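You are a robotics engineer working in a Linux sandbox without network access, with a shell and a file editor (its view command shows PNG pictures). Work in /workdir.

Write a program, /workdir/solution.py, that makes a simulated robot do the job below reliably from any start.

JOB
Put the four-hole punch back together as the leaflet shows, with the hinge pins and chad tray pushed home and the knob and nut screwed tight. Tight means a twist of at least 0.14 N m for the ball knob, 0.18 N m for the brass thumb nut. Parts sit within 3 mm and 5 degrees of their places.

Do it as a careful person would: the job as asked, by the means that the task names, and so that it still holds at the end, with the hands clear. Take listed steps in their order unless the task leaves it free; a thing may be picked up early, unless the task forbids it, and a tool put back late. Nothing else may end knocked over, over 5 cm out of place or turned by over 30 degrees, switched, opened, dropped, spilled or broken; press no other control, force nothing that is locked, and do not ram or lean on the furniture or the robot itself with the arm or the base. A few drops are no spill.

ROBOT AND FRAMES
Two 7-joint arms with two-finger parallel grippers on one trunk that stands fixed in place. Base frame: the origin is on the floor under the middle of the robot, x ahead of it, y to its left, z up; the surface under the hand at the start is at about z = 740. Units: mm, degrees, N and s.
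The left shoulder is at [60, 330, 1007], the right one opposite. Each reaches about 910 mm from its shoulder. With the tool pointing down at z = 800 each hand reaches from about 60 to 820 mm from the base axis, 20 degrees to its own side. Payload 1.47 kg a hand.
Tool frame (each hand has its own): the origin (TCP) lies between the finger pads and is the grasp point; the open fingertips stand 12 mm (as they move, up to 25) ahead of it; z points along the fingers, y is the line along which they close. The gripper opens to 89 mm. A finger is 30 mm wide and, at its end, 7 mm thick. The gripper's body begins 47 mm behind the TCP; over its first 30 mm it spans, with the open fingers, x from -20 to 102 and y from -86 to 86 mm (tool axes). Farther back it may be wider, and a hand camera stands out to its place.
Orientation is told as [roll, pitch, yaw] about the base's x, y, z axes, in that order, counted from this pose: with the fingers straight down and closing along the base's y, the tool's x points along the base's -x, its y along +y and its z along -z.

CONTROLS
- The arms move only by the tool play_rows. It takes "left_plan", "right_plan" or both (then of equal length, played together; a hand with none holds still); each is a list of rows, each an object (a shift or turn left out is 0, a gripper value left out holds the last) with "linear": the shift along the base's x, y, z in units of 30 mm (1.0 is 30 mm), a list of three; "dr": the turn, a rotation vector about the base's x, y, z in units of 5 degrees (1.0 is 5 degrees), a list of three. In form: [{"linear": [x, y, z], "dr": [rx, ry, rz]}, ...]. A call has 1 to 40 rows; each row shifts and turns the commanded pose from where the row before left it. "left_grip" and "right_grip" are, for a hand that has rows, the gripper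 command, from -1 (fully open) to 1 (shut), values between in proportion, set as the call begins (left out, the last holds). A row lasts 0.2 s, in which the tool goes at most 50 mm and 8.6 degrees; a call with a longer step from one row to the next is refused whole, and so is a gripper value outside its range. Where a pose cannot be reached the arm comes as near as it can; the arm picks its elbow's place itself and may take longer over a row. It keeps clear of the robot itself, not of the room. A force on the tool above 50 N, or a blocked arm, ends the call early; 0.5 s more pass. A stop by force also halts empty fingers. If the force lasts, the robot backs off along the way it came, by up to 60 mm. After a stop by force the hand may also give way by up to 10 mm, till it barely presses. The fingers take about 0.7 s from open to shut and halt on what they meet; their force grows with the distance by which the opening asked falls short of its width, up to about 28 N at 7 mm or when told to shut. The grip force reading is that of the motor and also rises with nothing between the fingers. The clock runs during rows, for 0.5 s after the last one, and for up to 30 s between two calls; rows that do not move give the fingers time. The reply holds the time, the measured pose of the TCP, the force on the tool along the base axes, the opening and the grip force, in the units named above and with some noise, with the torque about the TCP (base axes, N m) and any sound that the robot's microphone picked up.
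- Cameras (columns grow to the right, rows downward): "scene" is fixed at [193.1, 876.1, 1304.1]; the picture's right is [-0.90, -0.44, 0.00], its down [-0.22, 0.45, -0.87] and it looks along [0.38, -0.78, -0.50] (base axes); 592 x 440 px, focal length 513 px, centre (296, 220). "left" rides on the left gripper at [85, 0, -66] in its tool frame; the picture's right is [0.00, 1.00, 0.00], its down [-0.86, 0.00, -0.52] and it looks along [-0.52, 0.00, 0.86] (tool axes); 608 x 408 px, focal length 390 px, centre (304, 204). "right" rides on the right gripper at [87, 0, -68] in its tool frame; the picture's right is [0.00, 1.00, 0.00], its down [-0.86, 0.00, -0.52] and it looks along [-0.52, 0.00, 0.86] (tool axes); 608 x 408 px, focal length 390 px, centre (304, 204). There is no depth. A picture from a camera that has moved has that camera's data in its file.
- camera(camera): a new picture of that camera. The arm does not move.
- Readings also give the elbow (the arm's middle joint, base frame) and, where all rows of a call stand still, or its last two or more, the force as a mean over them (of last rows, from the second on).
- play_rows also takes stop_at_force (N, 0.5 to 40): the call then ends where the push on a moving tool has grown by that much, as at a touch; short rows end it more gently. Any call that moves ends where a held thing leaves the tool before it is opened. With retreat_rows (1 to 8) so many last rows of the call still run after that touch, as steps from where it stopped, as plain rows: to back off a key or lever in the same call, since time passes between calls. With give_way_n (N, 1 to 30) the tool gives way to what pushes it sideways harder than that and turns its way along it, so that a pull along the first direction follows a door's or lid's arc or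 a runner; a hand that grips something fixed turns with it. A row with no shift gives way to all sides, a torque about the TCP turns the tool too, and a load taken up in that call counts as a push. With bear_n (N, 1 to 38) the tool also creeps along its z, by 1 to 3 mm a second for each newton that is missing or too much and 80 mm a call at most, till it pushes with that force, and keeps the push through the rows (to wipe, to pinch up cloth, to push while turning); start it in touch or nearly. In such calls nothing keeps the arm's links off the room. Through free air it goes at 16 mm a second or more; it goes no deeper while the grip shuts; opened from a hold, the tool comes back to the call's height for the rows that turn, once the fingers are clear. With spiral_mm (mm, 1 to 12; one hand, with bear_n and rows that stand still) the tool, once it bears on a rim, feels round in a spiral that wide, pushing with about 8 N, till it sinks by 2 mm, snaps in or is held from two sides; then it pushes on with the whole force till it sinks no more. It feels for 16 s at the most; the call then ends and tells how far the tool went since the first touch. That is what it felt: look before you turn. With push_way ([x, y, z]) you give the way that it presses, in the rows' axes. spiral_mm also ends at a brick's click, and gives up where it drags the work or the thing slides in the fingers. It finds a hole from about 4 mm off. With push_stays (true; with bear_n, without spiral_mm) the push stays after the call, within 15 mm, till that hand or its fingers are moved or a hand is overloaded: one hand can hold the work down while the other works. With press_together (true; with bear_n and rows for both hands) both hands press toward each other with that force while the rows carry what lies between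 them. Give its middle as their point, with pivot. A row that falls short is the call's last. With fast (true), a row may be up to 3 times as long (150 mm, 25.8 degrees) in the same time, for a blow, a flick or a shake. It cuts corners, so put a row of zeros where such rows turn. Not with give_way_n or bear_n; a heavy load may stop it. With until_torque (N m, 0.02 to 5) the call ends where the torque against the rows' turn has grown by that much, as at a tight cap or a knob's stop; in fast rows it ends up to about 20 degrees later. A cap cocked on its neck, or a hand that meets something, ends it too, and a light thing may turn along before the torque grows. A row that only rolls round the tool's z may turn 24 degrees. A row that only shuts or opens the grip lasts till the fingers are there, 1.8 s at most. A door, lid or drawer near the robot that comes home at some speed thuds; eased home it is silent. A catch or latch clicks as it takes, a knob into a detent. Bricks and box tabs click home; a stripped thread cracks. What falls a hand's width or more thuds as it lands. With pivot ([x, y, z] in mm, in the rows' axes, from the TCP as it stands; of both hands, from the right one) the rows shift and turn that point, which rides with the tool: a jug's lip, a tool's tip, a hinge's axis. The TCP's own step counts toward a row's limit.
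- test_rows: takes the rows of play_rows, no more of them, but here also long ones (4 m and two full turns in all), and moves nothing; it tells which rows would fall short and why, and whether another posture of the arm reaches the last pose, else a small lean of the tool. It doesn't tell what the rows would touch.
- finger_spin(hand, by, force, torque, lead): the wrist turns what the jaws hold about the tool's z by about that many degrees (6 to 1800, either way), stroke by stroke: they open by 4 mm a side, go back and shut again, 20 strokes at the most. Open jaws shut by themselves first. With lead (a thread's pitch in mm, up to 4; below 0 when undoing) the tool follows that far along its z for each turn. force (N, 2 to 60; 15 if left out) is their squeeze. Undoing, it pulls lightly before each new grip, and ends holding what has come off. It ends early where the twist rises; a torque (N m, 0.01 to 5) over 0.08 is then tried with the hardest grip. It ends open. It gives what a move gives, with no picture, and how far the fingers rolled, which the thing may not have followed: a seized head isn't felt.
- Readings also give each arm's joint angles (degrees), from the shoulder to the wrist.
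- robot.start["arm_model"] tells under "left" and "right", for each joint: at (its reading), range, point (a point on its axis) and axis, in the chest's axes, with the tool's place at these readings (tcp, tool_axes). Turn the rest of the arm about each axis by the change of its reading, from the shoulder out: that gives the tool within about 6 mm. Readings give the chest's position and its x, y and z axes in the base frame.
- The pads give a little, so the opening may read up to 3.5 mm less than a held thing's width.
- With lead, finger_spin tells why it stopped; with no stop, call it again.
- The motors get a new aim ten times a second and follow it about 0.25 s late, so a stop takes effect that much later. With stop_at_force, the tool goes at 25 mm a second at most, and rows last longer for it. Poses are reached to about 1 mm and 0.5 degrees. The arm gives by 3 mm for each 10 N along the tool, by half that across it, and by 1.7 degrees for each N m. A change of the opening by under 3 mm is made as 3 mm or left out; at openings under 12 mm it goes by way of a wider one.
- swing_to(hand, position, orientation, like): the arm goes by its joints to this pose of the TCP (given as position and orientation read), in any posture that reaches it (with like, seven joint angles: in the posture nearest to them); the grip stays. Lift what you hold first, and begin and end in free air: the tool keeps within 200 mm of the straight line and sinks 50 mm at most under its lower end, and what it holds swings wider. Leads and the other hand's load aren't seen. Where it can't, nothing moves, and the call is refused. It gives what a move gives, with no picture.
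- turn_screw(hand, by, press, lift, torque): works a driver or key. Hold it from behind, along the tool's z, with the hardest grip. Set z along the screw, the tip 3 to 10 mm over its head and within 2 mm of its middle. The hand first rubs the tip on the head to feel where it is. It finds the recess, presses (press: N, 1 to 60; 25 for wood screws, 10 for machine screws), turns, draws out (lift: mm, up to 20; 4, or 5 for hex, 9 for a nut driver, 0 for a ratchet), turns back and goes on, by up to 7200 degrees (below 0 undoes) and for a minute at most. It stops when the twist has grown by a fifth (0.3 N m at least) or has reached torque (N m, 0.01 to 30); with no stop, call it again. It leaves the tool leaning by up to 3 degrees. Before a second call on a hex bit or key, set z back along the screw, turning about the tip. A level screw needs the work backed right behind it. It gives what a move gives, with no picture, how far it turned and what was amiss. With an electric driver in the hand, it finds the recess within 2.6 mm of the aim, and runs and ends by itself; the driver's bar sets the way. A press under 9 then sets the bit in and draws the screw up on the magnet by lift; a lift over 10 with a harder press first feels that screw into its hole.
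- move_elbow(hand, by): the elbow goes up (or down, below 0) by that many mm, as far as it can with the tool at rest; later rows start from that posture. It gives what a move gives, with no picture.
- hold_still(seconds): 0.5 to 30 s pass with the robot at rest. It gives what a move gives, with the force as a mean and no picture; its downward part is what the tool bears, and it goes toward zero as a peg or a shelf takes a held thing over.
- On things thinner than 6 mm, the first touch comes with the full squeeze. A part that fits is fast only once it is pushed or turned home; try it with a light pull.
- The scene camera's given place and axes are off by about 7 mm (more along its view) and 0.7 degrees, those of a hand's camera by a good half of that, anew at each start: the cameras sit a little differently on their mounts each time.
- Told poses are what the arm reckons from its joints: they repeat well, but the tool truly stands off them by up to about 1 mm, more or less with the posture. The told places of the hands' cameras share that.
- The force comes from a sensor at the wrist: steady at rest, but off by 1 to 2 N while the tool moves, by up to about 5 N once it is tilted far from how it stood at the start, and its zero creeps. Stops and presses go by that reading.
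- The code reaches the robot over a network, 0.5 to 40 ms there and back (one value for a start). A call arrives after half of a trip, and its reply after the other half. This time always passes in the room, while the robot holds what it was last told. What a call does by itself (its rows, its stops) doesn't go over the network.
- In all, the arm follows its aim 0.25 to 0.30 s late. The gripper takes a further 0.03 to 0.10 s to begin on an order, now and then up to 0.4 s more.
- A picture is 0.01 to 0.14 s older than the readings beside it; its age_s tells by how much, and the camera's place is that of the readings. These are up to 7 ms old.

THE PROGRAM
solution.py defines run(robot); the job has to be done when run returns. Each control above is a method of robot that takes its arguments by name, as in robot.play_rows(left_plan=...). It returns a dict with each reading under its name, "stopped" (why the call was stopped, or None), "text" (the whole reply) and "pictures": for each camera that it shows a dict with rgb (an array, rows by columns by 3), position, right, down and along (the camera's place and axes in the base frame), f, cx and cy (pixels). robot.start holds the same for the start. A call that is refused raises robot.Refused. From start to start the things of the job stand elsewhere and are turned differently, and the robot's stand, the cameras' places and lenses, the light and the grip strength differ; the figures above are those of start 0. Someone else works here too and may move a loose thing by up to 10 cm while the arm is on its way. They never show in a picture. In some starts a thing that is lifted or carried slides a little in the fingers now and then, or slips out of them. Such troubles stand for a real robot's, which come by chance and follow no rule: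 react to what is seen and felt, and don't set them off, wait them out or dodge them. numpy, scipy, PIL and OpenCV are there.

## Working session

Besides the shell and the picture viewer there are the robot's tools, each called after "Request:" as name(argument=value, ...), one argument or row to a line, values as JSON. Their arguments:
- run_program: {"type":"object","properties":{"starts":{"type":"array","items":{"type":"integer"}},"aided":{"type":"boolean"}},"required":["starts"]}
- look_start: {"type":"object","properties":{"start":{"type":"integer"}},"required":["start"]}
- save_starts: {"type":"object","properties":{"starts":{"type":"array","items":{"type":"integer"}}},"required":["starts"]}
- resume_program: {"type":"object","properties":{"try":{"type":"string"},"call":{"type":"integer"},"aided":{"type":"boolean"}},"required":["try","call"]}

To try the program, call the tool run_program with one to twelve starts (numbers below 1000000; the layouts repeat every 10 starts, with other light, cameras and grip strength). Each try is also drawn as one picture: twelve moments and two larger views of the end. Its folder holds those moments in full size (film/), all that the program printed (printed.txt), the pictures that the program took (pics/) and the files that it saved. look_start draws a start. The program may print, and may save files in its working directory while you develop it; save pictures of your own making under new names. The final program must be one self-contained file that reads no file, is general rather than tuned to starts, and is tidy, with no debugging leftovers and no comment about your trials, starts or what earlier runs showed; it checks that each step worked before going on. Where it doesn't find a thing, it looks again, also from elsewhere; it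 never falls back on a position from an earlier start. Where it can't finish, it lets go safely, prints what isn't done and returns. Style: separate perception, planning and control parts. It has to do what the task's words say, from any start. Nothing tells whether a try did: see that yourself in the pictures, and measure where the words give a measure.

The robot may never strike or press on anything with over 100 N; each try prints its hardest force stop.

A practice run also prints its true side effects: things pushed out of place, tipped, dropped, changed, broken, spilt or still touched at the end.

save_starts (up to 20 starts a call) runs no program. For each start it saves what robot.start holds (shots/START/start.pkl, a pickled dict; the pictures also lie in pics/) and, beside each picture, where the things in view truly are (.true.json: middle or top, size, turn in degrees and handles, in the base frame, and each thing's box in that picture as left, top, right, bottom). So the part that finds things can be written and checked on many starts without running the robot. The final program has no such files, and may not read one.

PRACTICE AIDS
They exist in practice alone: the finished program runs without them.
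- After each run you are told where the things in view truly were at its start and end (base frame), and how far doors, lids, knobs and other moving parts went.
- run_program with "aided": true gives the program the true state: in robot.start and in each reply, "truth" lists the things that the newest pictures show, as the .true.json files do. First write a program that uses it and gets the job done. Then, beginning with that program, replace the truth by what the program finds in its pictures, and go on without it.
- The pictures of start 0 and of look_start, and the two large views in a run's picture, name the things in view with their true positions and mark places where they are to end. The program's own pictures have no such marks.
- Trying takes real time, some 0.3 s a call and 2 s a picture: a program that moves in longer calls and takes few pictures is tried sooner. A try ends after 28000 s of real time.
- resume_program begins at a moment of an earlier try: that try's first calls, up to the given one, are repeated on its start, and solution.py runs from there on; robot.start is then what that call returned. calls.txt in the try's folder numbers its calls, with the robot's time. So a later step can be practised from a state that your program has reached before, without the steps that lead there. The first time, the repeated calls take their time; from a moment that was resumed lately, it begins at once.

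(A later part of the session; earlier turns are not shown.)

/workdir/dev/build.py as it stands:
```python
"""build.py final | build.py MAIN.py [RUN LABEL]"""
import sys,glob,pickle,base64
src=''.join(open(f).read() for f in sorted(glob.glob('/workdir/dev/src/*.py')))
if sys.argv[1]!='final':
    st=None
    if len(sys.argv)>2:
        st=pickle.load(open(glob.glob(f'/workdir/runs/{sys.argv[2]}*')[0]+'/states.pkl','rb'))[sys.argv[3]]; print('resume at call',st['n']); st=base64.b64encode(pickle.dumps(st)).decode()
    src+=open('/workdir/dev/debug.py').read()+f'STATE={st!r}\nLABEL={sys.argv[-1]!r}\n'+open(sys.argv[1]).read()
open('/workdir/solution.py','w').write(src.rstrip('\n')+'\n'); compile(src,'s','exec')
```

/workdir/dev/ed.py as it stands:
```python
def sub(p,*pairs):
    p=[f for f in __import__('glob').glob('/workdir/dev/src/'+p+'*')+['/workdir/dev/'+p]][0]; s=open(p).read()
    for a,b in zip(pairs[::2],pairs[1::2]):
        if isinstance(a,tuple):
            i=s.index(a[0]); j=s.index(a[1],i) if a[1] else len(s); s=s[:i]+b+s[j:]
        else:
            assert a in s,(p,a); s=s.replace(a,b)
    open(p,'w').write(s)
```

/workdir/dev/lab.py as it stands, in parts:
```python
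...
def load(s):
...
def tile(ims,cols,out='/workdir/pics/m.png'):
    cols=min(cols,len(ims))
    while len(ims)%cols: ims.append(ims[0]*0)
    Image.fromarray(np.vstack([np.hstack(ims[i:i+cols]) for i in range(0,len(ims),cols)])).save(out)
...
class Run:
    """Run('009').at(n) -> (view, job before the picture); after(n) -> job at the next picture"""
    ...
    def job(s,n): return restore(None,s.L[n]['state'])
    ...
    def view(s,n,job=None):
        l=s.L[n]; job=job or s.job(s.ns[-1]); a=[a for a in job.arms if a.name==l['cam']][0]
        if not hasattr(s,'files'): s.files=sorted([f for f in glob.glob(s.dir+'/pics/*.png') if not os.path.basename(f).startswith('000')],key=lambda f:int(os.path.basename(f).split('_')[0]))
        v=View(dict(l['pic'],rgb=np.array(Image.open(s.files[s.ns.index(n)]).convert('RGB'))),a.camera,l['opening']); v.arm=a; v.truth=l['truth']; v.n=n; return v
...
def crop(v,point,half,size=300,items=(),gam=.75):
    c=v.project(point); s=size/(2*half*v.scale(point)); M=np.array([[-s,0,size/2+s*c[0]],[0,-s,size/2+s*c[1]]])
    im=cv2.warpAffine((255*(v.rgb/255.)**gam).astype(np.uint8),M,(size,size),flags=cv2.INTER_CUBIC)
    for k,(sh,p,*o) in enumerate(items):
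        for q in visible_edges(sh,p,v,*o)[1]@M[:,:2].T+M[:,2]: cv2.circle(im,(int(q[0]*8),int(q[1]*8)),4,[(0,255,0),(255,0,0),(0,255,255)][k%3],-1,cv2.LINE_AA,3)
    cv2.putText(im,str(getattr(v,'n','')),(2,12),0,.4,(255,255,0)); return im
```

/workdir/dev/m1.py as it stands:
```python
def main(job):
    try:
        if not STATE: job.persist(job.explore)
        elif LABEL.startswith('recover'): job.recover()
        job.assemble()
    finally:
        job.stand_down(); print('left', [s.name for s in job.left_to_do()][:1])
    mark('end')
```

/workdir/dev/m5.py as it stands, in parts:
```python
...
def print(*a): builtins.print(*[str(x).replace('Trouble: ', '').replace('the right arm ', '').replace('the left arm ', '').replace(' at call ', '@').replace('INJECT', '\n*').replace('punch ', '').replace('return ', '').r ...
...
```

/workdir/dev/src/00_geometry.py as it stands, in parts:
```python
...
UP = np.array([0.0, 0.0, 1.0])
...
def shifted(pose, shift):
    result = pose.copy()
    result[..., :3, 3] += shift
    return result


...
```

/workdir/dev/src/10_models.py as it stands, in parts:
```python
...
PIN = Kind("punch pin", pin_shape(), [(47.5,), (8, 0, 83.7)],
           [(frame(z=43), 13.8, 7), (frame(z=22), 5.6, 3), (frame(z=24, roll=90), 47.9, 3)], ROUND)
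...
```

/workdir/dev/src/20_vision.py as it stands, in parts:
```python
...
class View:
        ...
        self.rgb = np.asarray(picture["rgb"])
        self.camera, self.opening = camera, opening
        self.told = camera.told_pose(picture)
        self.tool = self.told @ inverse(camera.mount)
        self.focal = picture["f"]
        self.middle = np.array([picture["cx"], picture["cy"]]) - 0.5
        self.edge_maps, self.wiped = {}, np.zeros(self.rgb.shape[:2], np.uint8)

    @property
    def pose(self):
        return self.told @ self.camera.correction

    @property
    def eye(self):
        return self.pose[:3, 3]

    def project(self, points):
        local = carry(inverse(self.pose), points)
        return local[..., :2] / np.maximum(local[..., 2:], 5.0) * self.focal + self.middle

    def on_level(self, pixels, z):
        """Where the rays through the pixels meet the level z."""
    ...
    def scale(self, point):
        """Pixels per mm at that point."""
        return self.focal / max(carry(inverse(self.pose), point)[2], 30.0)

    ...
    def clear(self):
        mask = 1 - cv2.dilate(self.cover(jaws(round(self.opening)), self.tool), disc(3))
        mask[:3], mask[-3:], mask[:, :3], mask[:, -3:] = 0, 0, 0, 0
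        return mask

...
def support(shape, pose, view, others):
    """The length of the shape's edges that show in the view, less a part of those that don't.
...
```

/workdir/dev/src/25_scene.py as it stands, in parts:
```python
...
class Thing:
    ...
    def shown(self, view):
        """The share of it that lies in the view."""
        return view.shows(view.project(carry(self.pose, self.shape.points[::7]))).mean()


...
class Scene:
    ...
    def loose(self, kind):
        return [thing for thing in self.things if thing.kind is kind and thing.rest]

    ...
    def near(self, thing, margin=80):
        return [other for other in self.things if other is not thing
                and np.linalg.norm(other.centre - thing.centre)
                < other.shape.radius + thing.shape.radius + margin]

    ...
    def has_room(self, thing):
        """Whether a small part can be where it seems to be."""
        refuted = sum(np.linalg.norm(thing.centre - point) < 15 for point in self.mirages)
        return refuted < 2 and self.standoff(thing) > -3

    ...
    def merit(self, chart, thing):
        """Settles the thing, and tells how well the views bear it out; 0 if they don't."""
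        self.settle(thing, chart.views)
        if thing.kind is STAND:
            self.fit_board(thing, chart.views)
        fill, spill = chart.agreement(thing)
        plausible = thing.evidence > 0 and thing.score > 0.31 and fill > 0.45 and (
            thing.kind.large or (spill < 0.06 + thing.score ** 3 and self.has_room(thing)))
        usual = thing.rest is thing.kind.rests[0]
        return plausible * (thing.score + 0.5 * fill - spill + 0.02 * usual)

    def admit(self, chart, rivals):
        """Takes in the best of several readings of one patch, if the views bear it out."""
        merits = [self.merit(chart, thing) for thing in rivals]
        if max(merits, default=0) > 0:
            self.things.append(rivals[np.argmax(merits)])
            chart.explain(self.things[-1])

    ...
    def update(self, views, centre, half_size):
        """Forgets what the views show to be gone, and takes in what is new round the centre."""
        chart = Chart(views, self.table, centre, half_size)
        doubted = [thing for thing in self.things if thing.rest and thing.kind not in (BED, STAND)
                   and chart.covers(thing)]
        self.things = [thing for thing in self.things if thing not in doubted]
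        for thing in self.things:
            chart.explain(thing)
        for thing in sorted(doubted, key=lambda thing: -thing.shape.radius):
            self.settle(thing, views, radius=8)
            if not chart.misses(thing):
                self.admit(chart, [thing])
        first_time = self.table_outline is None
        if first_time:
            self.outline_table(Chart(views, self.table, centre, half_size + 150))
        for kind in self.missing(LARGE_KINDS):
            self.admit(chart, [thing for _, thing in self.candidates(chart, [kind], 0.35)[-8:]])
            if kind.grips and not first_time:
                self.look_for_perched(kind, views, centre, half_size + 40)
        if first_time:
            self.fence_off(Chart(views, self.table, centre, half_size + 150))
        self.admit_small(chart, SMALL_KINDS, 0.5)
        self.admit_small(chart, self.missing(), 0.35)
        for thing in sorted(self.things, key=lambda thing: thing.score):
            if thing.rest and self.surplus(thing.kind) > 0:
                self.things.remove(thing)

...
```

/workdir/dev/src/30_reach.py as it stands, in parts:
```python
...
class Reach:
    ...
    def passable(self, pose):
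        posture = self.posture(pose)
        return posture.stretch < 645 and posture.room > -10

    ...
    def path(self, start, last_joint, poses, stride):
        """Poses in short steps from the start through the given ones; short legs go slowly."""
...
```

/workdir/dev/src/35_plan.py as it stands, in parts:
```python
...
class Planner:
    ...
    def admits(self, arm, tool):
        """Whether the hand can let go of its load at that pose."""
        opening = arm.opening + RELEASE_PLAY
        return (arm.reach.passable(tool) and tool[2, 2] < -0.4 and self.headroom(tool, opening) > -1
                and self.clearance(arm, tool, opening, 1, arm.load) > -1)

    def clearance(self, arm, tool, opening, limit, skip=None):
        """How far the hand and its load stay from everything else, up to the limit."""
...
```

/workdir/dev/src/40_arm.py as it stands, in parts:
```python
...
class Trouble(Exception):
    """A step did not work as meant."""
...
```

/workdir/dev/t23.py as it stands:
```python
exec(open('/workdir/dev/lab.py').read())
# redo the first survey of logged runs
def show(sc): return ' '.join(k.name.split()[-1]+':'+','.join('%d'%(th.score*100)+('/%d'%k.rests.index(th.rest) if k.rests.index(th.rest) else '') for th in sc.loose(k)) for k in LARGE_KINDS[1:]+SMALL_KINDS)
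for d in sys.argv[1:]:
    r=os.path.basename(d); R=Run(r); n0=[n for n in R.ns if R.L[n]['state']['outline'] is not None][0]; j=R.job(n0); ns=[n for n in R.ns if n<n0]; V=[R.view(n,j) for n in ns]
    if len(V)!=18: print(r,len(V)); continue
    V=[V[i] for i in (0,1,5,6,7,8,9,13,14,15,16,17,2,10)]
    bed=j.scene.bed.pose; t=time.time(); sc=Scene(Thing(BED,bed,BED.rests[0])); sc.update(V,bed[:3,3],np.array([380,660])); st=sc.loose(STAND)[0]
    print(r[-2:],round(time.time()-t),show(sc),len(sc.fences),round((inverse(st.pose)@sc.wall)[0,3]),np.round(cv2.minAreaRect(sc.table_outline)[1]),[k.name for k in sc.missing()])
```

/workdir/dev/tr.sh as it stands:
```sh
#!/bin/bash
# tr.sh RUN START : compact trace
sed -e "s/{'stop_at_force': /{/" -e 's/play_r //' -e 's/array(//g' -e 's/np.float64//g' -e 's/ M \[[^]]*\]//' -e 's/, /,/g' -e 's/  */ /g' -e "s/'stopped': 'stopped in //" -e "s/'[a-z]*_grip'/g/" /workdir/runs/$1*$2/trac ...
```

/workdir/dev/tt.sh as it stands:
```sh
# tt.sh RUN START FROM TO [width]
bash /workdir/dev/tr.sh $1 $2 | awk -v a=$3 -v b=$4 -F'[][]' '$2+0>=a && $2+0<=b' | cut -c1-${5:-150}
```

View /workdir/pics/m.png

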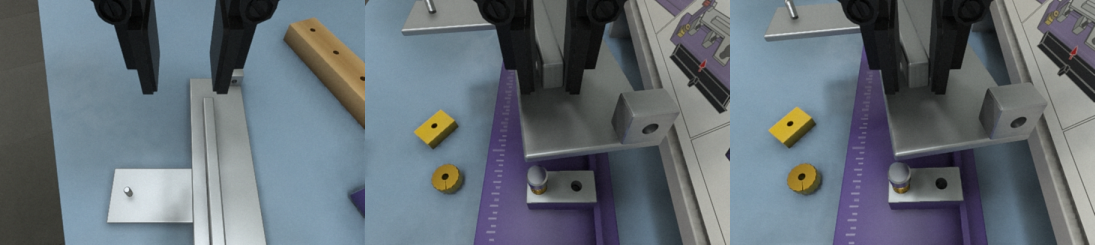

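```bash
cd /workdir/dev; grep -n "^382\b\|^ *382" ../runs/033_start118/calls.txt | cut -c1-600; cat debug.py | head -70; sh tt.sh 033 119 780 830 150 | sed 's/ j \[.*el [0-9.]*//' | cut -c1-130
```

```text
382:382 606.6 s play_rows


# ---------------------------------------------------------------- development harness
import pickle, base64, time, traceback
np.set_printoptions(precision=2, suppress=True, linewidth=200)
N = [0]; VLOG = []; STATES = {}; TRACE = open('trace.txt', 'w')
def T(*a, p=print): p(f'[{N[0]}]', *a, file=TRACE, flush=True)
def six(M): return np.r_[M[:3, 3], Rotation.from_matrix(M[:3, :3]).as_euler('xyz', degrees=True)]
KINDS = {k.name: k for k in LARGE_KINDS + SMALL_KINDS}
_call = Link.call
def call(self, control, **a):
    r = _call(self, control, **a); N[0] += 1
    h = a.get('hand') or a.get('camera') or ('left' if 'left_plan' in a else 'right')
    if control == 'camera':
        VLOG.append(dict(n=N[0], cam=h, pic={k: v for k, v in r['pictures'][h].items() if k != 'rgb'}, opening=self.readings[h + '_width'], truth=r.get('truth'), state=snap(JOB[0])))
    elif control == 'test_rows':
        if 'short' in r['text']: T('TEST', r['text'][-170:])
    else:
        extra = {k: v for k, v in r.items() if not k.startswith(('left_', 'right_', 'chest', 'left joints', 'right joints', 'stopped in')) and k not in ('t', 'text', 'pictures', 'truth') and v}
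        if 'stopped' in extra: extra['stopped'] = extra['stopped'].replace("the force on the tool changed by as much as was asked; the commanded pose now lies on the row's line, as far along as the tool got", 'touch')
        a = {k: np.round(v, 2).tolist() if isinstance(v, (float, list)) and not k.endswith('plan') else v for k, v in a.items()}
        T(r.get('t'), control[:6], h[0], len(a.get(h + '_plan', [])), {k: v for k, v in a.items() if not k.endswith('plan')} or '', r[h + '_position'], r[h + '_orientation'], 'F', r[h + '_force'], 'M', r[h + '_moment'], 'w', r[h + '_width'], r[h + '_finger_force'], 'j', np.round(r[h + '_joint angles'])[[0, 1, 3, 6]].astype(int).tolist(), 'el', r[h + '_elbow'][2], extra or '')
    return r
Link.call = call
def snap(job):
    th = lambda t: (t.kind.name, t.pose.copy(), t.kind.rests.index(t.rest) if t.rest else None, t.seat, t.score, t.shape.solids[1].corners if t.kind is STAND else None if t.kind.name in KINDS else t.shape.corners)
    sc = job.scene
    return dict(n=N[0], done=list(job.done), focus=getattr(job, 'focus', None), things=sc and [th(t) for t in sc.things], outline=sc and sc.table_outline, wall=sc and sc.wall, table=sc and sc.table,
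                arms=[dict({k: list(v) if k == 'setbacks' else v and tuple(v) if k == 'grasp' else v for k, v in vars(a).items() if k not in ('link', 'reach', 'camera', 'load', 'last_view')}, shoulder=a.reach.shoulder, cam=dict(vars(a.camera)), load=a.load and th(a.load)) for a in job.arms])
def restore(robot, st):
    def th(n, p, r, place, score, corners):
        k = KINDS.get(n) or Kind(n, Shape([Solid(corners)], step=8), [])
        t = Thing(k, p, None if r is None else k.rests[r]); t.seat = place; t.score = score
        if k is STAND and corners is not None: t.shape = Shape([s if i != 1 else Solid(corners, 'any') for i, s in enumerate(k.shape.solids)], step=6)
        return t
    job = Job.__new__(Job); job.link = robot and Link(robot); job.arms = []
    for d in st['arms']:
        d = dict(d); a = Arm.__new__(Arm); a.link = job.link; a.reach = Reach(d.pop('shoulder')); a.camera = Camera.__new__(Camera); vars(a.camera).update(d.pop('cam'))
        a.way_out = None; a.berth = tool_pose((330, 480 * a.reach.side, 1050), 60 * a.reach.side); a.setbacks = []; vars(a).update(d); a.resting = d.get('resting'); a.grasp = Grasp(*(d.get('grasp') or (0, d['held'], 0, frame(z=18)))); a.load = a.load and th(*a.load); job.arms.append(a)
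    things = [th(*t) for t in st['things']]; job.scene = sc = Scene(things[0]); sc.things = things; sc.table_outline = st['outline']; sc.table = st['table']; sc.wall = st['wall'] if 'wall' in st else (sc.loose(STAND) or [sc.bed])[0].pose @ frame(207)
    sc.fences = [t for t in things if t.kind.name not in KINDS]; job.planner = Planner(sc, job.arms); N[0] = st['n']; job.done = st.get('done'); job.focus = st.get('focus'); job.inspected = []
    return job
def wrap_method(cls, name, before=None, after=None):
    f = getattr(cls, name)
    def g(self, *a, **k):
        x = before and before(self, *a, **k); t = time.process_time(); r = f(self, *a, **k)
        if after: after(self, x, r, time.process_time() - t, *a, **k)
        return r
    setattr(cls, name, g)
JOB = [None]
def mark(label): STATES[label] = snap(JOB[0]); T('=====', label)
for _m in ('install', 'start_tray'): wrap_method(Job, _m, lambda j, seat: mark(seat.name))
for _m in ('tighten', 'push_tray'): wrap_method(Job, _m, lambda j, seat: mark('finish ' + seat.name))
wrap_method(Job, 'recover', lambda j: (T('TROUBLE'), print(f' at call {N[0]}'), mark(f'recover {N[0]}')))
wrap_method(Job, 'pick', lambda j, th, r: T('pick', th.kind.name, th.centre, r.arm.name, round(r.cost, 1), tool_angles(r.pick), tool_angles(r.put), r.grasp.held[:3, 3]))
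wrap_method(Scene, 'refit', lambda s, *r: s.bed.pose, lambda s, x, r, t, *q: T('refit', six(inverse(x) @ s.bed.pose), round(s.bed.score, 2)))
wrap_method(Job, 'study_load', lambda j, a: a.held, lambda j, x, r, t, a: T('held', a.held[:3, 3] - x[:3, 3], turn_between(x, a.held), round(a.load.score, 2)))
wrap_method(Scene, 'confirms', lambda s, th, v: th.pose, lambda s, x, r, t, th, v: T('confirms', th.kind.name, six(inverse(x) @ th.pose), round(th.score, 2), r))
wrap_method(Scene, 'shortfall', None, lambda s, x, r, t, seat, v: T('shortfall', seat.name, np.round(r, 2)))
wrap_method(Scene, 'update', None, lambda s, x, r, t, *a: T('update %.0fs' % t, ' '.join('%s(%d,%d)%d/%.2f' % (t.kind.name.split()[-1][:4], *t.centre[:2], t.kind.rests.index(t.rest), t.score) for t in s.things if t.rest)))
wrap_method(Job, 'insert', lambda j, a, tool, *r, **k: T('insert', tool[:3, 3], tool_angles(tool)))
_cal = calibrate
def calibrate(v, s, p):
    r = _cal(v, s, p); T('calibrate', six(p), six(r), round(edge_score(s, r, v), 2)); return r
wrap_method(Scene, 'admit_best', None, lambda s, x, r, t, g, c: g and T('look_for', g[0].kind.name, r, [(round(th.evidence, 2), th.centre.round().tolist(), th.kind.rests.index(th.rest), round(angle_between(th.spot[:3, 2], UP))) for th in sorted(g, key=lambda th: -th.score)[:2]]))
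wrap_method(Planner, 'drag', None, lambda s, x, r, t, th: (T('drag %.0fs' % t, th.centre, r and (r[0].name, tool_angles(r[1]), r[2])), r and print(f'DRAG@{N[0]}')))
wrap_method(Scene, 'shows_fitted', None, lambda s, x, r, t, seat, *a: r or T('NOT FITTED', seat.name))
wrap_method(Job, 'choose', None, lambda s, x, r, t, *a: r[1] and (r[1].rest or t > 5) and T('stopover %.0fs' % t, r[1].rest and r[0].kind.rests.index(r[1].rest)))
def run(robot):
    try:
[781] 1332.7 r 12 [329.8,-480.9,1049.7] [0.1,0.3,-60.0] F [-0.2,-1.0,0.9] w 19.9 0.0 
[783] 1336.8 l 17 [447.3,-84.6,887.2] [0.0,-10.1,-5.1] F [0.2,1.4,0.3] w 26.9 0.0 
[784] confirms chad tray [ 0.02 0.66 0. 0. 0. -0.05] 0.67 True
[786] 1339.4 l 9 [394.1,-78.3,797.9] [0.1,-10.1,-5.1] F [0.1,1.5,0.1] w 26.9 0.1 
[787] 1341.4 l 7 {5} [394.6,-78.0,767.7] [-0.1,-9.7,-5.5] F [0.2,1.6,0.1] w 26.9 0.1 
[788] 1342.6 l 1 {g: 1.0} [394.5,-77.9,767.5] [-0.1,-9.7,-5.5] F [0.3,1.6,0.4] w 12.0 27.5 
[788] refit [ 1.34 1.42 -1.65 0. 0. 0.01] 0.62
[789] 1343.6 l 2 [395.2,-77.4,773.5] [-0.1,-9.5,-5.0] F [0.3,1.6,-0.5] w 12.0 27.3 
[789] insert [450.46 -86.98 774.1 ] [ 0. -9.7 -2.16]
[790] 1345.0 l 4 [438.4,-86.1,775.9] [-0.1,-9.5,-2.2] F [-0.7,2.1,4.1] w 12.0 27.2 
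[791] 1346.6 l 9 {3} [442.8,-86.7,775.8] [-0.1,-9.5,-2.2] F [-0.6,2.2,3.7] w 12.0 27.8 {row 5 (left hand): touch'}
[792] 1347.6 l 2 [441.4,-86.6,775.8] [-0.1,-9.8,-2.1] F [1.8,1.1,5.1] w 12.0 28.1 
[793] 1348.8 l 7 {3} [441.9,-86.4,775.7] [-0.1,-9.5,-2.2] F [0.5,1.9,1.4] w 12.0 27.9 {row 4 (left hand): touch'}
[794] 1349.8 l 2 [439.8,-86.3,775.9] [-0.1,-9.7,-2.2] F [1.2,2.1,3.7] w 12.0 28.0 
[795] 1351.0 l 8 {3} [440.0,-86.5,775.8] [-0.1,-9.5,-2.2] F [-0.2,2.4,3.4] w 12.0 27.7 {row 3 (left hand): touch'}
[796] 1352.0 l 2 [437.8,-85.9,776.0] [-0.1,-9.7,-2.1] F [1.8,1.4,5.3] w 12.0 27.8 
[797] 1353.1 l 10 {3} [437.7,-85.7,775.9] [-0.1,-9.5,-2.2] F [0.1,2.1,1.1] w 12.0 27.8 {row 3 (left hand): touch'}
[798] 1354.1 l 2 [436.5,-86.3,775.7] [-0.1,-9.7,-2.2] F [1.5,1.4,3.5] w 12.0 27.5 
[799] 1355.2 l 11 {3} [436.8,-86.6,775.6] [-0.1,-9.5,-2.2] F [0.5,1.5,2.5] w 12.0 28.4 {row 3 (left hand): touch'}
[800] 1356.1 l 2 [435.6,-86.2,775.9] [-0.2,-9.8,-2.2] F [1.7,1.4,7.4] w 12.0 27.7 
[801] 1357.4 l 11 {3} [435.4,-86.0,775.8] [-0.1,-9.5,-2.2] F [0.0,2.3,2.1] w 12.0 28.4 {row 4 (left hand): touch'}
[802] 1358.3 l 2 [433.4,-86.0,775.6] [-0.1,-9.6,-2.2] F [1.3,1.1,3.6] w 12.0 27.9 
[803] 1359.7 l 13 {3} [435.1,-86.2,775.6] [-0.1,-9.5,-2.2] F [0.6,1.2,2.7] w 12.0 28.0 {row 4 (left hand): touch'}
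[804] 1360.7 l 2 [432.9,-84.8,775.8] [-0.1,-9.6,-2.2] F [1.5,1.3,4.3] w 12.0 28.1 
[805] 1362.1 l 13 {3} [434.2,-85.5,775.8] [-0.1,-9.5,-2.2] F [0.4,2.1,3.4] w 12.0 27.8 {row 4 (left hand): touch'}
[806] 1363.0 l 2 [433.9,-85.5,775.9] [-0.1,-9.8,-2.1] F [2.0,1.9,9.1] w 12.0 27.9 
[807] 1364.1 l 13 {3} [433.3,-85.3,775.5] [-0.1,-9.7,-2.2] F [-0.4,1.9,1.8] w 12.0 28.1 {row 3 (left hand): touch'}
[808] 1365.1 l 2 [430.6,-85.2,776.0] [-0.1,-9.7,-2.2] F [0.3,1.8,0.2] w 12.0 28.0 
[809] 1368.6 l 15 {3} [450.7,-86.4,775.6] [-0.1,-9.7,-2.1] F [0.4,1.8,0.7] w 12.0 28.0 
[809] insert [463.42 -87.95 775.93] [ 0. -9.7 -2.16]
[810] 1369.6 l 2 [451.1,-87.3,775.8] [-0.1,-9.7,-2.2] F [0.3,2.2,0.5] w 12.0 28.1 
[811] 1371.1 l 9 {3} [453.3,-87.2,775.7] [-0.1,-9.5,-2.6] F [0.2,1.8,0.2] w 12.0 28.2 {row 5 (left hand): touch'}
[812] 1372.1 l 2 [450.1,-85.2,775.8] [0.0,-9.9,-2.1] F [0.2,1.9,0.4] w 12.0 28.2 
[813] 1373.8 l 10 {3} [453.6,-85.6,775.7] [0.0,-9.5,-2.7] F [0.1,1.9,0.3] w 12.0 28.2 {row 6 (left hand): touch'}
[814] 1374.8 l 2 [450.7,-87.9,775.7] [0.0,-9.5,-2.2] F [0.1,1.7,0.2] w 12.0 27.8 
[815] 1376.2 l 10 {3} [453.1,-88.6,775.7] [0.0,-9.5,-2.5] F [-0.3,1.7,0.2] w 12.0 27.5 {row 5 (left hand): touch'}
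[816] 1377.2 l 2 [450.5,-84.6,775.4] [0.0,-9.5,-2.2] F [0.2,1.5,0.4] w 12.0 27.5 
[817] 1378.7 l 10 {3} [453.3,-84.5,775.8] [0.0,-9.4,-2.5] F [-1.2,2.1,1.1] w 12.0 27.6 {row 5 (left hand): touch'}
[818] 1379.7 l 2 [449.8,-88.8,775.6] [0.0,-9.5,-2.2] F [0.4,1.9,0.3] w 12.0 27.9 
[819] 1381.3 l 10 {3} [453.5,-89.4,775.8] [0.0,-9.4,-2.7] F [0.0,2.0,0.3] w 12.0 28.0 {row 5 (left hand): touch'}
[819] TROUBLE
[819] ===== recover 819
[820] 1383.1 l 6 [395.8,-77.6,775.8] [-0.3,-9.9,-5.0] F [0.7,1.0,3.4] w 12.0 27.8 
[821] 1384.8 l 3 [395.0,-77.2,798.5] [-0.3,-9.7,-5.0] F [0.3,1.6,-0.4] w 12.0 28.5 
[823] 1387.5 l 10 [321.0,-96.3,822.8] [0.2,-10.0,-30.3] F [0.2,1.9,-0.6] w 12.0 28.0 
[824] held [ 2.12 -0.21 -3.77] [-0.12 9.83 0.08] 0.33
[825] 1392.5 l 27 {4} [321.4,-97.7,775.9] [0.1,-10.1,-30.2] F [0.3,1.3,0.7] w 12.0 28.0 {row 21 (left hand): touch'}
[826] 1393.4 l 1 {g: 0.55} [321.3,-97.5,775.9] [0.1,-10.0,-30.2] F [0.3,1.6,0.4] w 20.4 0.1 
[827] 1395.2 l 6 [321.3,-96.8,822.3] [0.1,-10.0,-30.2] F [0.1,1.8,0.1] w 20.4 0.2 
[829] 1400.0 l 16 [331.2,479.7,1049.1] [0.2,-0.1,59.8] F [-0.1,1.9,0.2] w 20.4 0.1 
[830] 1401.4 move_e r 0 {'hand': 'right','by': 64.16} [329.8,-480.5,1049.6] [-0.1,0.2,-59.9] F [-0.2,-0.8,0.5] w 19.9 0.2
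```

```bash
cd /workdir/dev; cat > t39.py <<'E'
import re,glob,collections,os,sys
import numpy as np
D=collections.defaultdict(list); P=[]
for d in sorted(sum([glob.glob(a) for a in sys.argv[1:]],[])):
    k=None
    if not os.path.exists(d+'/trace.txt'): continue
    for l in open(d+'/trace.txt'):
        m=re.match(r'\[(\d+)\] pick ([a-z ]+) \[',l)
        if m: k=m[2]
        m=re.match(r'\[(\d+)\] held \[(.*?)\] \[(.*?)\] (\S+)',l)
        if m:
            D[k].append((float(m[4]),d.split('start')[1]+':'+m[1])); t=np.array(m[3].split(),float)
            if abs(t[1])>3: P.append((k[-9:],d.split('start')[1]+':'+m[1],round(t[1]),float(m[4])))
for k in D: print(k,len(D[k]),sorted(D[k])[:5])
print(sorted(P))
E
python t39.py '../runs/02[6-9]*' '../runs/03[13]*'
```

```text
punch head 221 [(0.46, '84:277'), (0.5, '82:184'), (0.54, '81:97'), (0.55, '71:118'), (0.56, '93:81')]
return spring 180 [(0.33, '75:231'), (0.38, '83:235'), (0.41, '77:154'), (0.42, '119:339'), (0.42, '119:342')]
punch pin 168 [(0.3, '119:459'), (0.36, '114:332'), (0.36, '73:297'), (0.36, '78:216'), (0.37, '114:489')]
lever plate 42 [(0.03, '118:383'), (0.04, '118:416'), (0.05, '118:386'), (0.05, '118:402'), (0.49, '116:385')]
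hinge pin 78 [(0.31, '75:352'), (0.31, '75:356'), (0.32, '75:366'), (0.32, '75:376'), (0.33, '94:521')]
ball knob 41 [(0.48, '119:587'), (0.51, '119:584'), (0.52, '78:317'), (0.53, '110:550'), (0.53, '110:553')]
paper stop 44 [(0.54, '119:648'), (0.56, '119:651'), (0.58, '118:607'), (0.59, '73:451'), (0.59, '76:464')]
thumb nut 41 [(0.23, '78:451'), (0.5, '94:667'), (0.51, '115:591'), (0.51, '74:475'), (0.51, '74:479')]
chad tray 20 [(0.33, '119:824'), (0.47, '115:684'), (0.48, '78:566'), (0.49, '119:854'), (0.49, '75:598')]
[('aper stop', '114:689', 4, 0.64), ('ball knob', '110:530', 15, 0.62), ('chad tray', '119:824', 10, 0.33), ('rn spring', '73:217', 15, 0.7), ('rn spring', '73:230', 12, 0.62), ('rn spring', '79:206', -51, 0.66), ('thumb nut', '118:650', -23, 0.54), ('unch head', '119:192', -3, 0.7), ('unch head', '94:197', 4, 0.71)]
```

```bash
cd /workdir/dev; cat > /tmp/e.py <<'E'
from ed import sub
sub('35','''        def clear(pose):
            return (arm.reach.passable(pose)
                    and self.clearance(arm, pose, arm.opening, margin) >= margin)
''','''        def clear(pose):
            return arm.reach.passable(pose) and all(
                self.clearance(arm, shifted(pose, -dip * UP), arm.opening, margin) >= margin
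                for dip in ((0, DROOP) if arm.load and arm.load.kind.large else (0,)))
''','''LANE = ''','''DROOP = 25.0  # how far the end of a long load sinks if it slips round in the fingers
LANE = ''')
sub('50','''            if not self.planner.admits(arm, tool):
                raise Trouble(f"the {seat.name} has turned too far in the fingers")''','''            if arm.load.score < 0.15 or not self.planner.admits(arm, tool):
                raise Trouble(f"the {seat.name} has slid too far in the fingers")''')
E
PYTHONPATH=. python /tmp/e.py; python t23.py ../runs/033* 2>&1 | cut -c1-200; python build.py m1.py
```

```text
10 28 stand:70 tray:61 plate:71 rack:80 knob:77 head:59,56,59,59 stop:73 nut:78 pin:54,46 spring:64,66,63,64 pin:51,67,37,59 1 207 [1266.  601.] []
12 24 stand:73 tray:63 plate:71 rack:80 knob:77 head:58,54,56,55 stop:72 nut:79 pin:49,50 spring:64,66,61,66 pin:67,71,69,46 2 207 [ 600. 1295.] []
14 22 stand:74 tray:59 plate:69 rack:80 knob:77 head:56,53,52,56 stop:75 nut:79 pin:54,46 spring:64,65,65,60 pin:65,53,59,42/1 2 207 [1350.  600.] []
15 20 stand:71 tray:67 plate:68 rack:78 knob:77 head:60,58,62,60 stop:71 nut:77 pin:48,54 spring:61,61,64,59 pin:56,49,62,60 4 207 [ 600. 1425.] []
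16 20 stand:68 tray:63 plate:67 rack:71 knob:67 head:54,57,58,61 stop:70 nut:79 pin:43,51 spring:62,61,67,60 pin:50,63,56,52 1 207 [ 600. 1315.] []
17 24 stand:72 tray:62 plate:72 rack:79 knob:73 head:61,60,56,58 stop:76 nut:78 pin:49,53 spring:61,64,70,62 pin:59,62,55,63 1 207 [1223.  600.] []
18 21 stand:73 tray:65 plate:70 rack:80 knob:75 head:58,61,61,59 stop:73 nut:79 pin:49,46 spring:61,68,62,67 pin:65,62,61,37/1 1 207 [ 600. 1323.] []
19 24 stand:70 tray:61 plate:68 rack:78 knob:71 head:59,56,58,58 stop:68 nut:79 pin:55,48 spring:63,67,64,63 pin:44,54,57,55 1 207 [1248.  600.] []
```

```bash
cd /workdir/dev; cat t23.py; cat > t40.py <<'E'
exec(open("lab.py").read())
R=Run('033_start114'); j=R.job(80); sc=j.scene; vs=[R.view(m,j) for m in R.ns if m<78]; ims=[]
for t in sc.loose(PIN):
    w=sorted([v for v in vs if t.shown(v)>.3],key=lambda v:-t.shown(v)*v.scale(t.centre))
    print(t.centre,round(t.score,2),[(v.n,round(t.shown(v),2)) for v in w][:6])
    if t.score<.5: ims+=[crop(v,t.centre,50,200,[(t.shape,t.pose,sc.near(t))]) for v in w[:4]]
tile(ims,5)
E
python t40.py
```

```text
exec(open('/workdir/dev/lab.py').read())
# redo the first survey of logged runs
def show(sc): return ' '.join(k.name.split()[-1]+':'+','.join('%d'%(th.score*100)+('/%d'%k.rests.index(th.rest) if k.rests.index(th.rest) else '') for th in sc.loose(k)) for k in LARGE_KINDS[1:]+SMALL_KINDS)
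for d in sys.argv[1:]:
    r=os.path.basename(d); R=Run(r); n0=[n for n in R.ns if R.L[n]['state']['outline'] is not None][0]; j=R.job(n0); ns=[n for n in R.ns if n<n0]; V=[R.view(n,j) for n in ns]
    if len(V)!=18: print(r,len(V)); continue
    V=[V[i] for i in (0,1,5,6,7,8,9,13,14,15,16,17,2,10)]
    bed=j.scene.bed.pose; t=time.time(); sc=Scene(Thing(BED,bed,BED.rests[0])); sc.update(V,bed[:3,3],np.array([380,660])); st=sc.loose(STAND)[0]
    print(r[-2:],round(time.time()-t),show(sc),len(sc.fences),round((inverse(st.pose)@sc.wall)[0,3]),np.round(cv2.minAreaRect(sc.table_outline)[1]),[k.name for k in sc.missing()])
[818.2  264.68 764.43] 0.34 [(46, np.float64(1.0)), (55, np.float64(1.0)), (40, np.float64(1.0)), (58, np.float64(0.85)), (52, np.float64(0.62))]
[614.69 485.06 764.43] 0.66 [(58, np.float64(1.0)), (55, np.float64(1.0)), (52, np.float64(1.0)), (61, np.float64(1.0))]
[532.29 -35.19 764.43] 0.54 [(20, np.float64(1.0)), (17, np.float64(1.0)), (40, np.float64(1.0)), (14, np.float64(1.0)), (29, np.float64(0.97)), (26, np.float64(1.0))]
[723.1  350.01 764.43] 0.59 [(46, np.float64(1.0)), (58, np.float64(1.0)), (55, np.float64(1.0)), (40, np.float64(0.95)), (52, np.float64(1.0))]
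[390.53 690.15 745.71] 0.43 [(61, np.float64(0.55))]
```

View /workdir/pics/m.png

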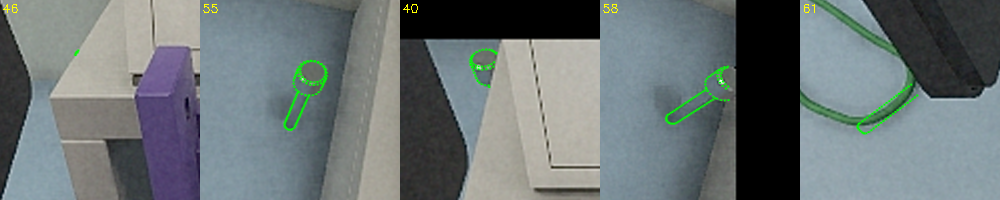

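```bash
cd /workdir/dev; cat > /tmp/e.py <<'E'
from ed import sub
sub('25',('        plausible = thing.evidence','    def admit(self'),'''        plausible = thing.evidence > 0 and fill > 0.45 and (thing.kind.large or (
            (thing.usual or thing.score > 0.31) and spill < 0.06 + thing.score ** 3
            and max(map(thing.shown, chart.views)) > 0.9 and self.has_room(thing)))
        return plausible * (thing.score + 0.5 * fill - spill + 0.02 * thing.usual)

''','''    @property
    def evidence''','''    @property
    def usual(self):
        return self.rest in self.kind.rests[:1]

    @property
    def evidence''','''key=lambda thing: thing.score):
            if thing.rest and self.surplus''','''key=lambda thing: thing.score + 0.15 * thing.usual):
            if thing.rest and self.surplus''')
E
PYTHONPATH=. python /tmp/e.py; (python t23.py ../runs/033* > /tmp/a.txt 2>&1 & python t23.py ../runs/03[12]* > /tmp/b.txt 2>&1; wait); cat /tmp/a.txt /tmp/b.txt | cut -c1-3,48-200; python build.py m1.py
```

```text
10  head:59,56,59,59 stop:73 nut:78 pin:54,46 spring:64,66,63,64 pin:51,67,37,59 1 207 [1266.  601.] []
12  head:58,54,56,55 stop:72 nut:79 pin:49,50 spring:64,66,61,66 pin:67,71,69,46 2 207 [ 600. 1295.] []
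14  head:56,53,52,56 stop:75 nut:79 pin:54,46 spring:64,65,65,60 pin:35,65,53,59 2 207 [1350.  600.] []
15  head:60,58,62,60 stop:71 nut:77 pin:48,54 spring:61,61,64,59 pin:56,49,62,60 4 207 [ 600. 1425.] []
16  head:54,57,58,61 stop:70 nut:79 pin:43,51 spring:62,61,67,60 pin:50,63,56,52 1 207 [ 600. 1315.] []
17  head:61,60,56,58 stop:76 nut:78 pin:49,53 spring:61,64,70,62 pin:59,62,55,63 1 207 [1223.  600.] []
18  head:58,61,61,59 stop:73 nut:79 pin:49,46 spring:61,68,62,67 pin:65,62,61,37/1 1 207 [ 600. 1323.] []
19  head:59,56,58,58 stop:68 nut:79 pin:55,48 spring:63,67,64,63 pin:44,54,57,55 1 207 [1248.  600.] []
90  head:56,52,53,57 stop:71 nut:76 pin:50,47 spring:70,68,59,62 pin:55,63,35,65 2 207 [1283.  600.] []
91  head:53,56,58,55 stop:70 nut:71 pin:50,49 spring:64,62,63,63 pin:56,54,57,60 1 207 [1271.  600.] []
92  head:58,56,53,54 stop:73 nut:78 pin:49,50 spring:67,60,65,63 pin:43,63,66,66 1 207 [ 601. 1223.] []
93  head:60,59,59,56 stop:70 nut:79 pin:49,53 spring:66,68,62,65 pin:60,66,61,61 1 207 [1280.  600.] []
94  head:56,53,53,56 stop:75 nut:77 pin:47,53 spring:67,62,61,56 pin:53,29,55,63 1 207 [1300.  604.] []
02  head:59,60,59,54 stop:73 nut:77 pin:53,50 spring:67,58,68,61 pin:67,65,45,68 1 207 [ 600. 1236.] []
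05  head:59,59,62,60 stop:71 nut:78 pin:49,53 spring:70,65,67,70 pin:63,65,65,67 1 207 [ 600. 1314.] []
08  head:56,58,56,54 stop:73 nut:79 pin:47,50 spring:63,63,67,62 pin:61,66,57,37/1 3 207 [ 720. 1285.] []
09  head:56,55,54,57 stop:70 nut:77 pin:48,52 spring:63,68,67,64 pin:62,48,62,60 1 207 [1274.  600.] []
```

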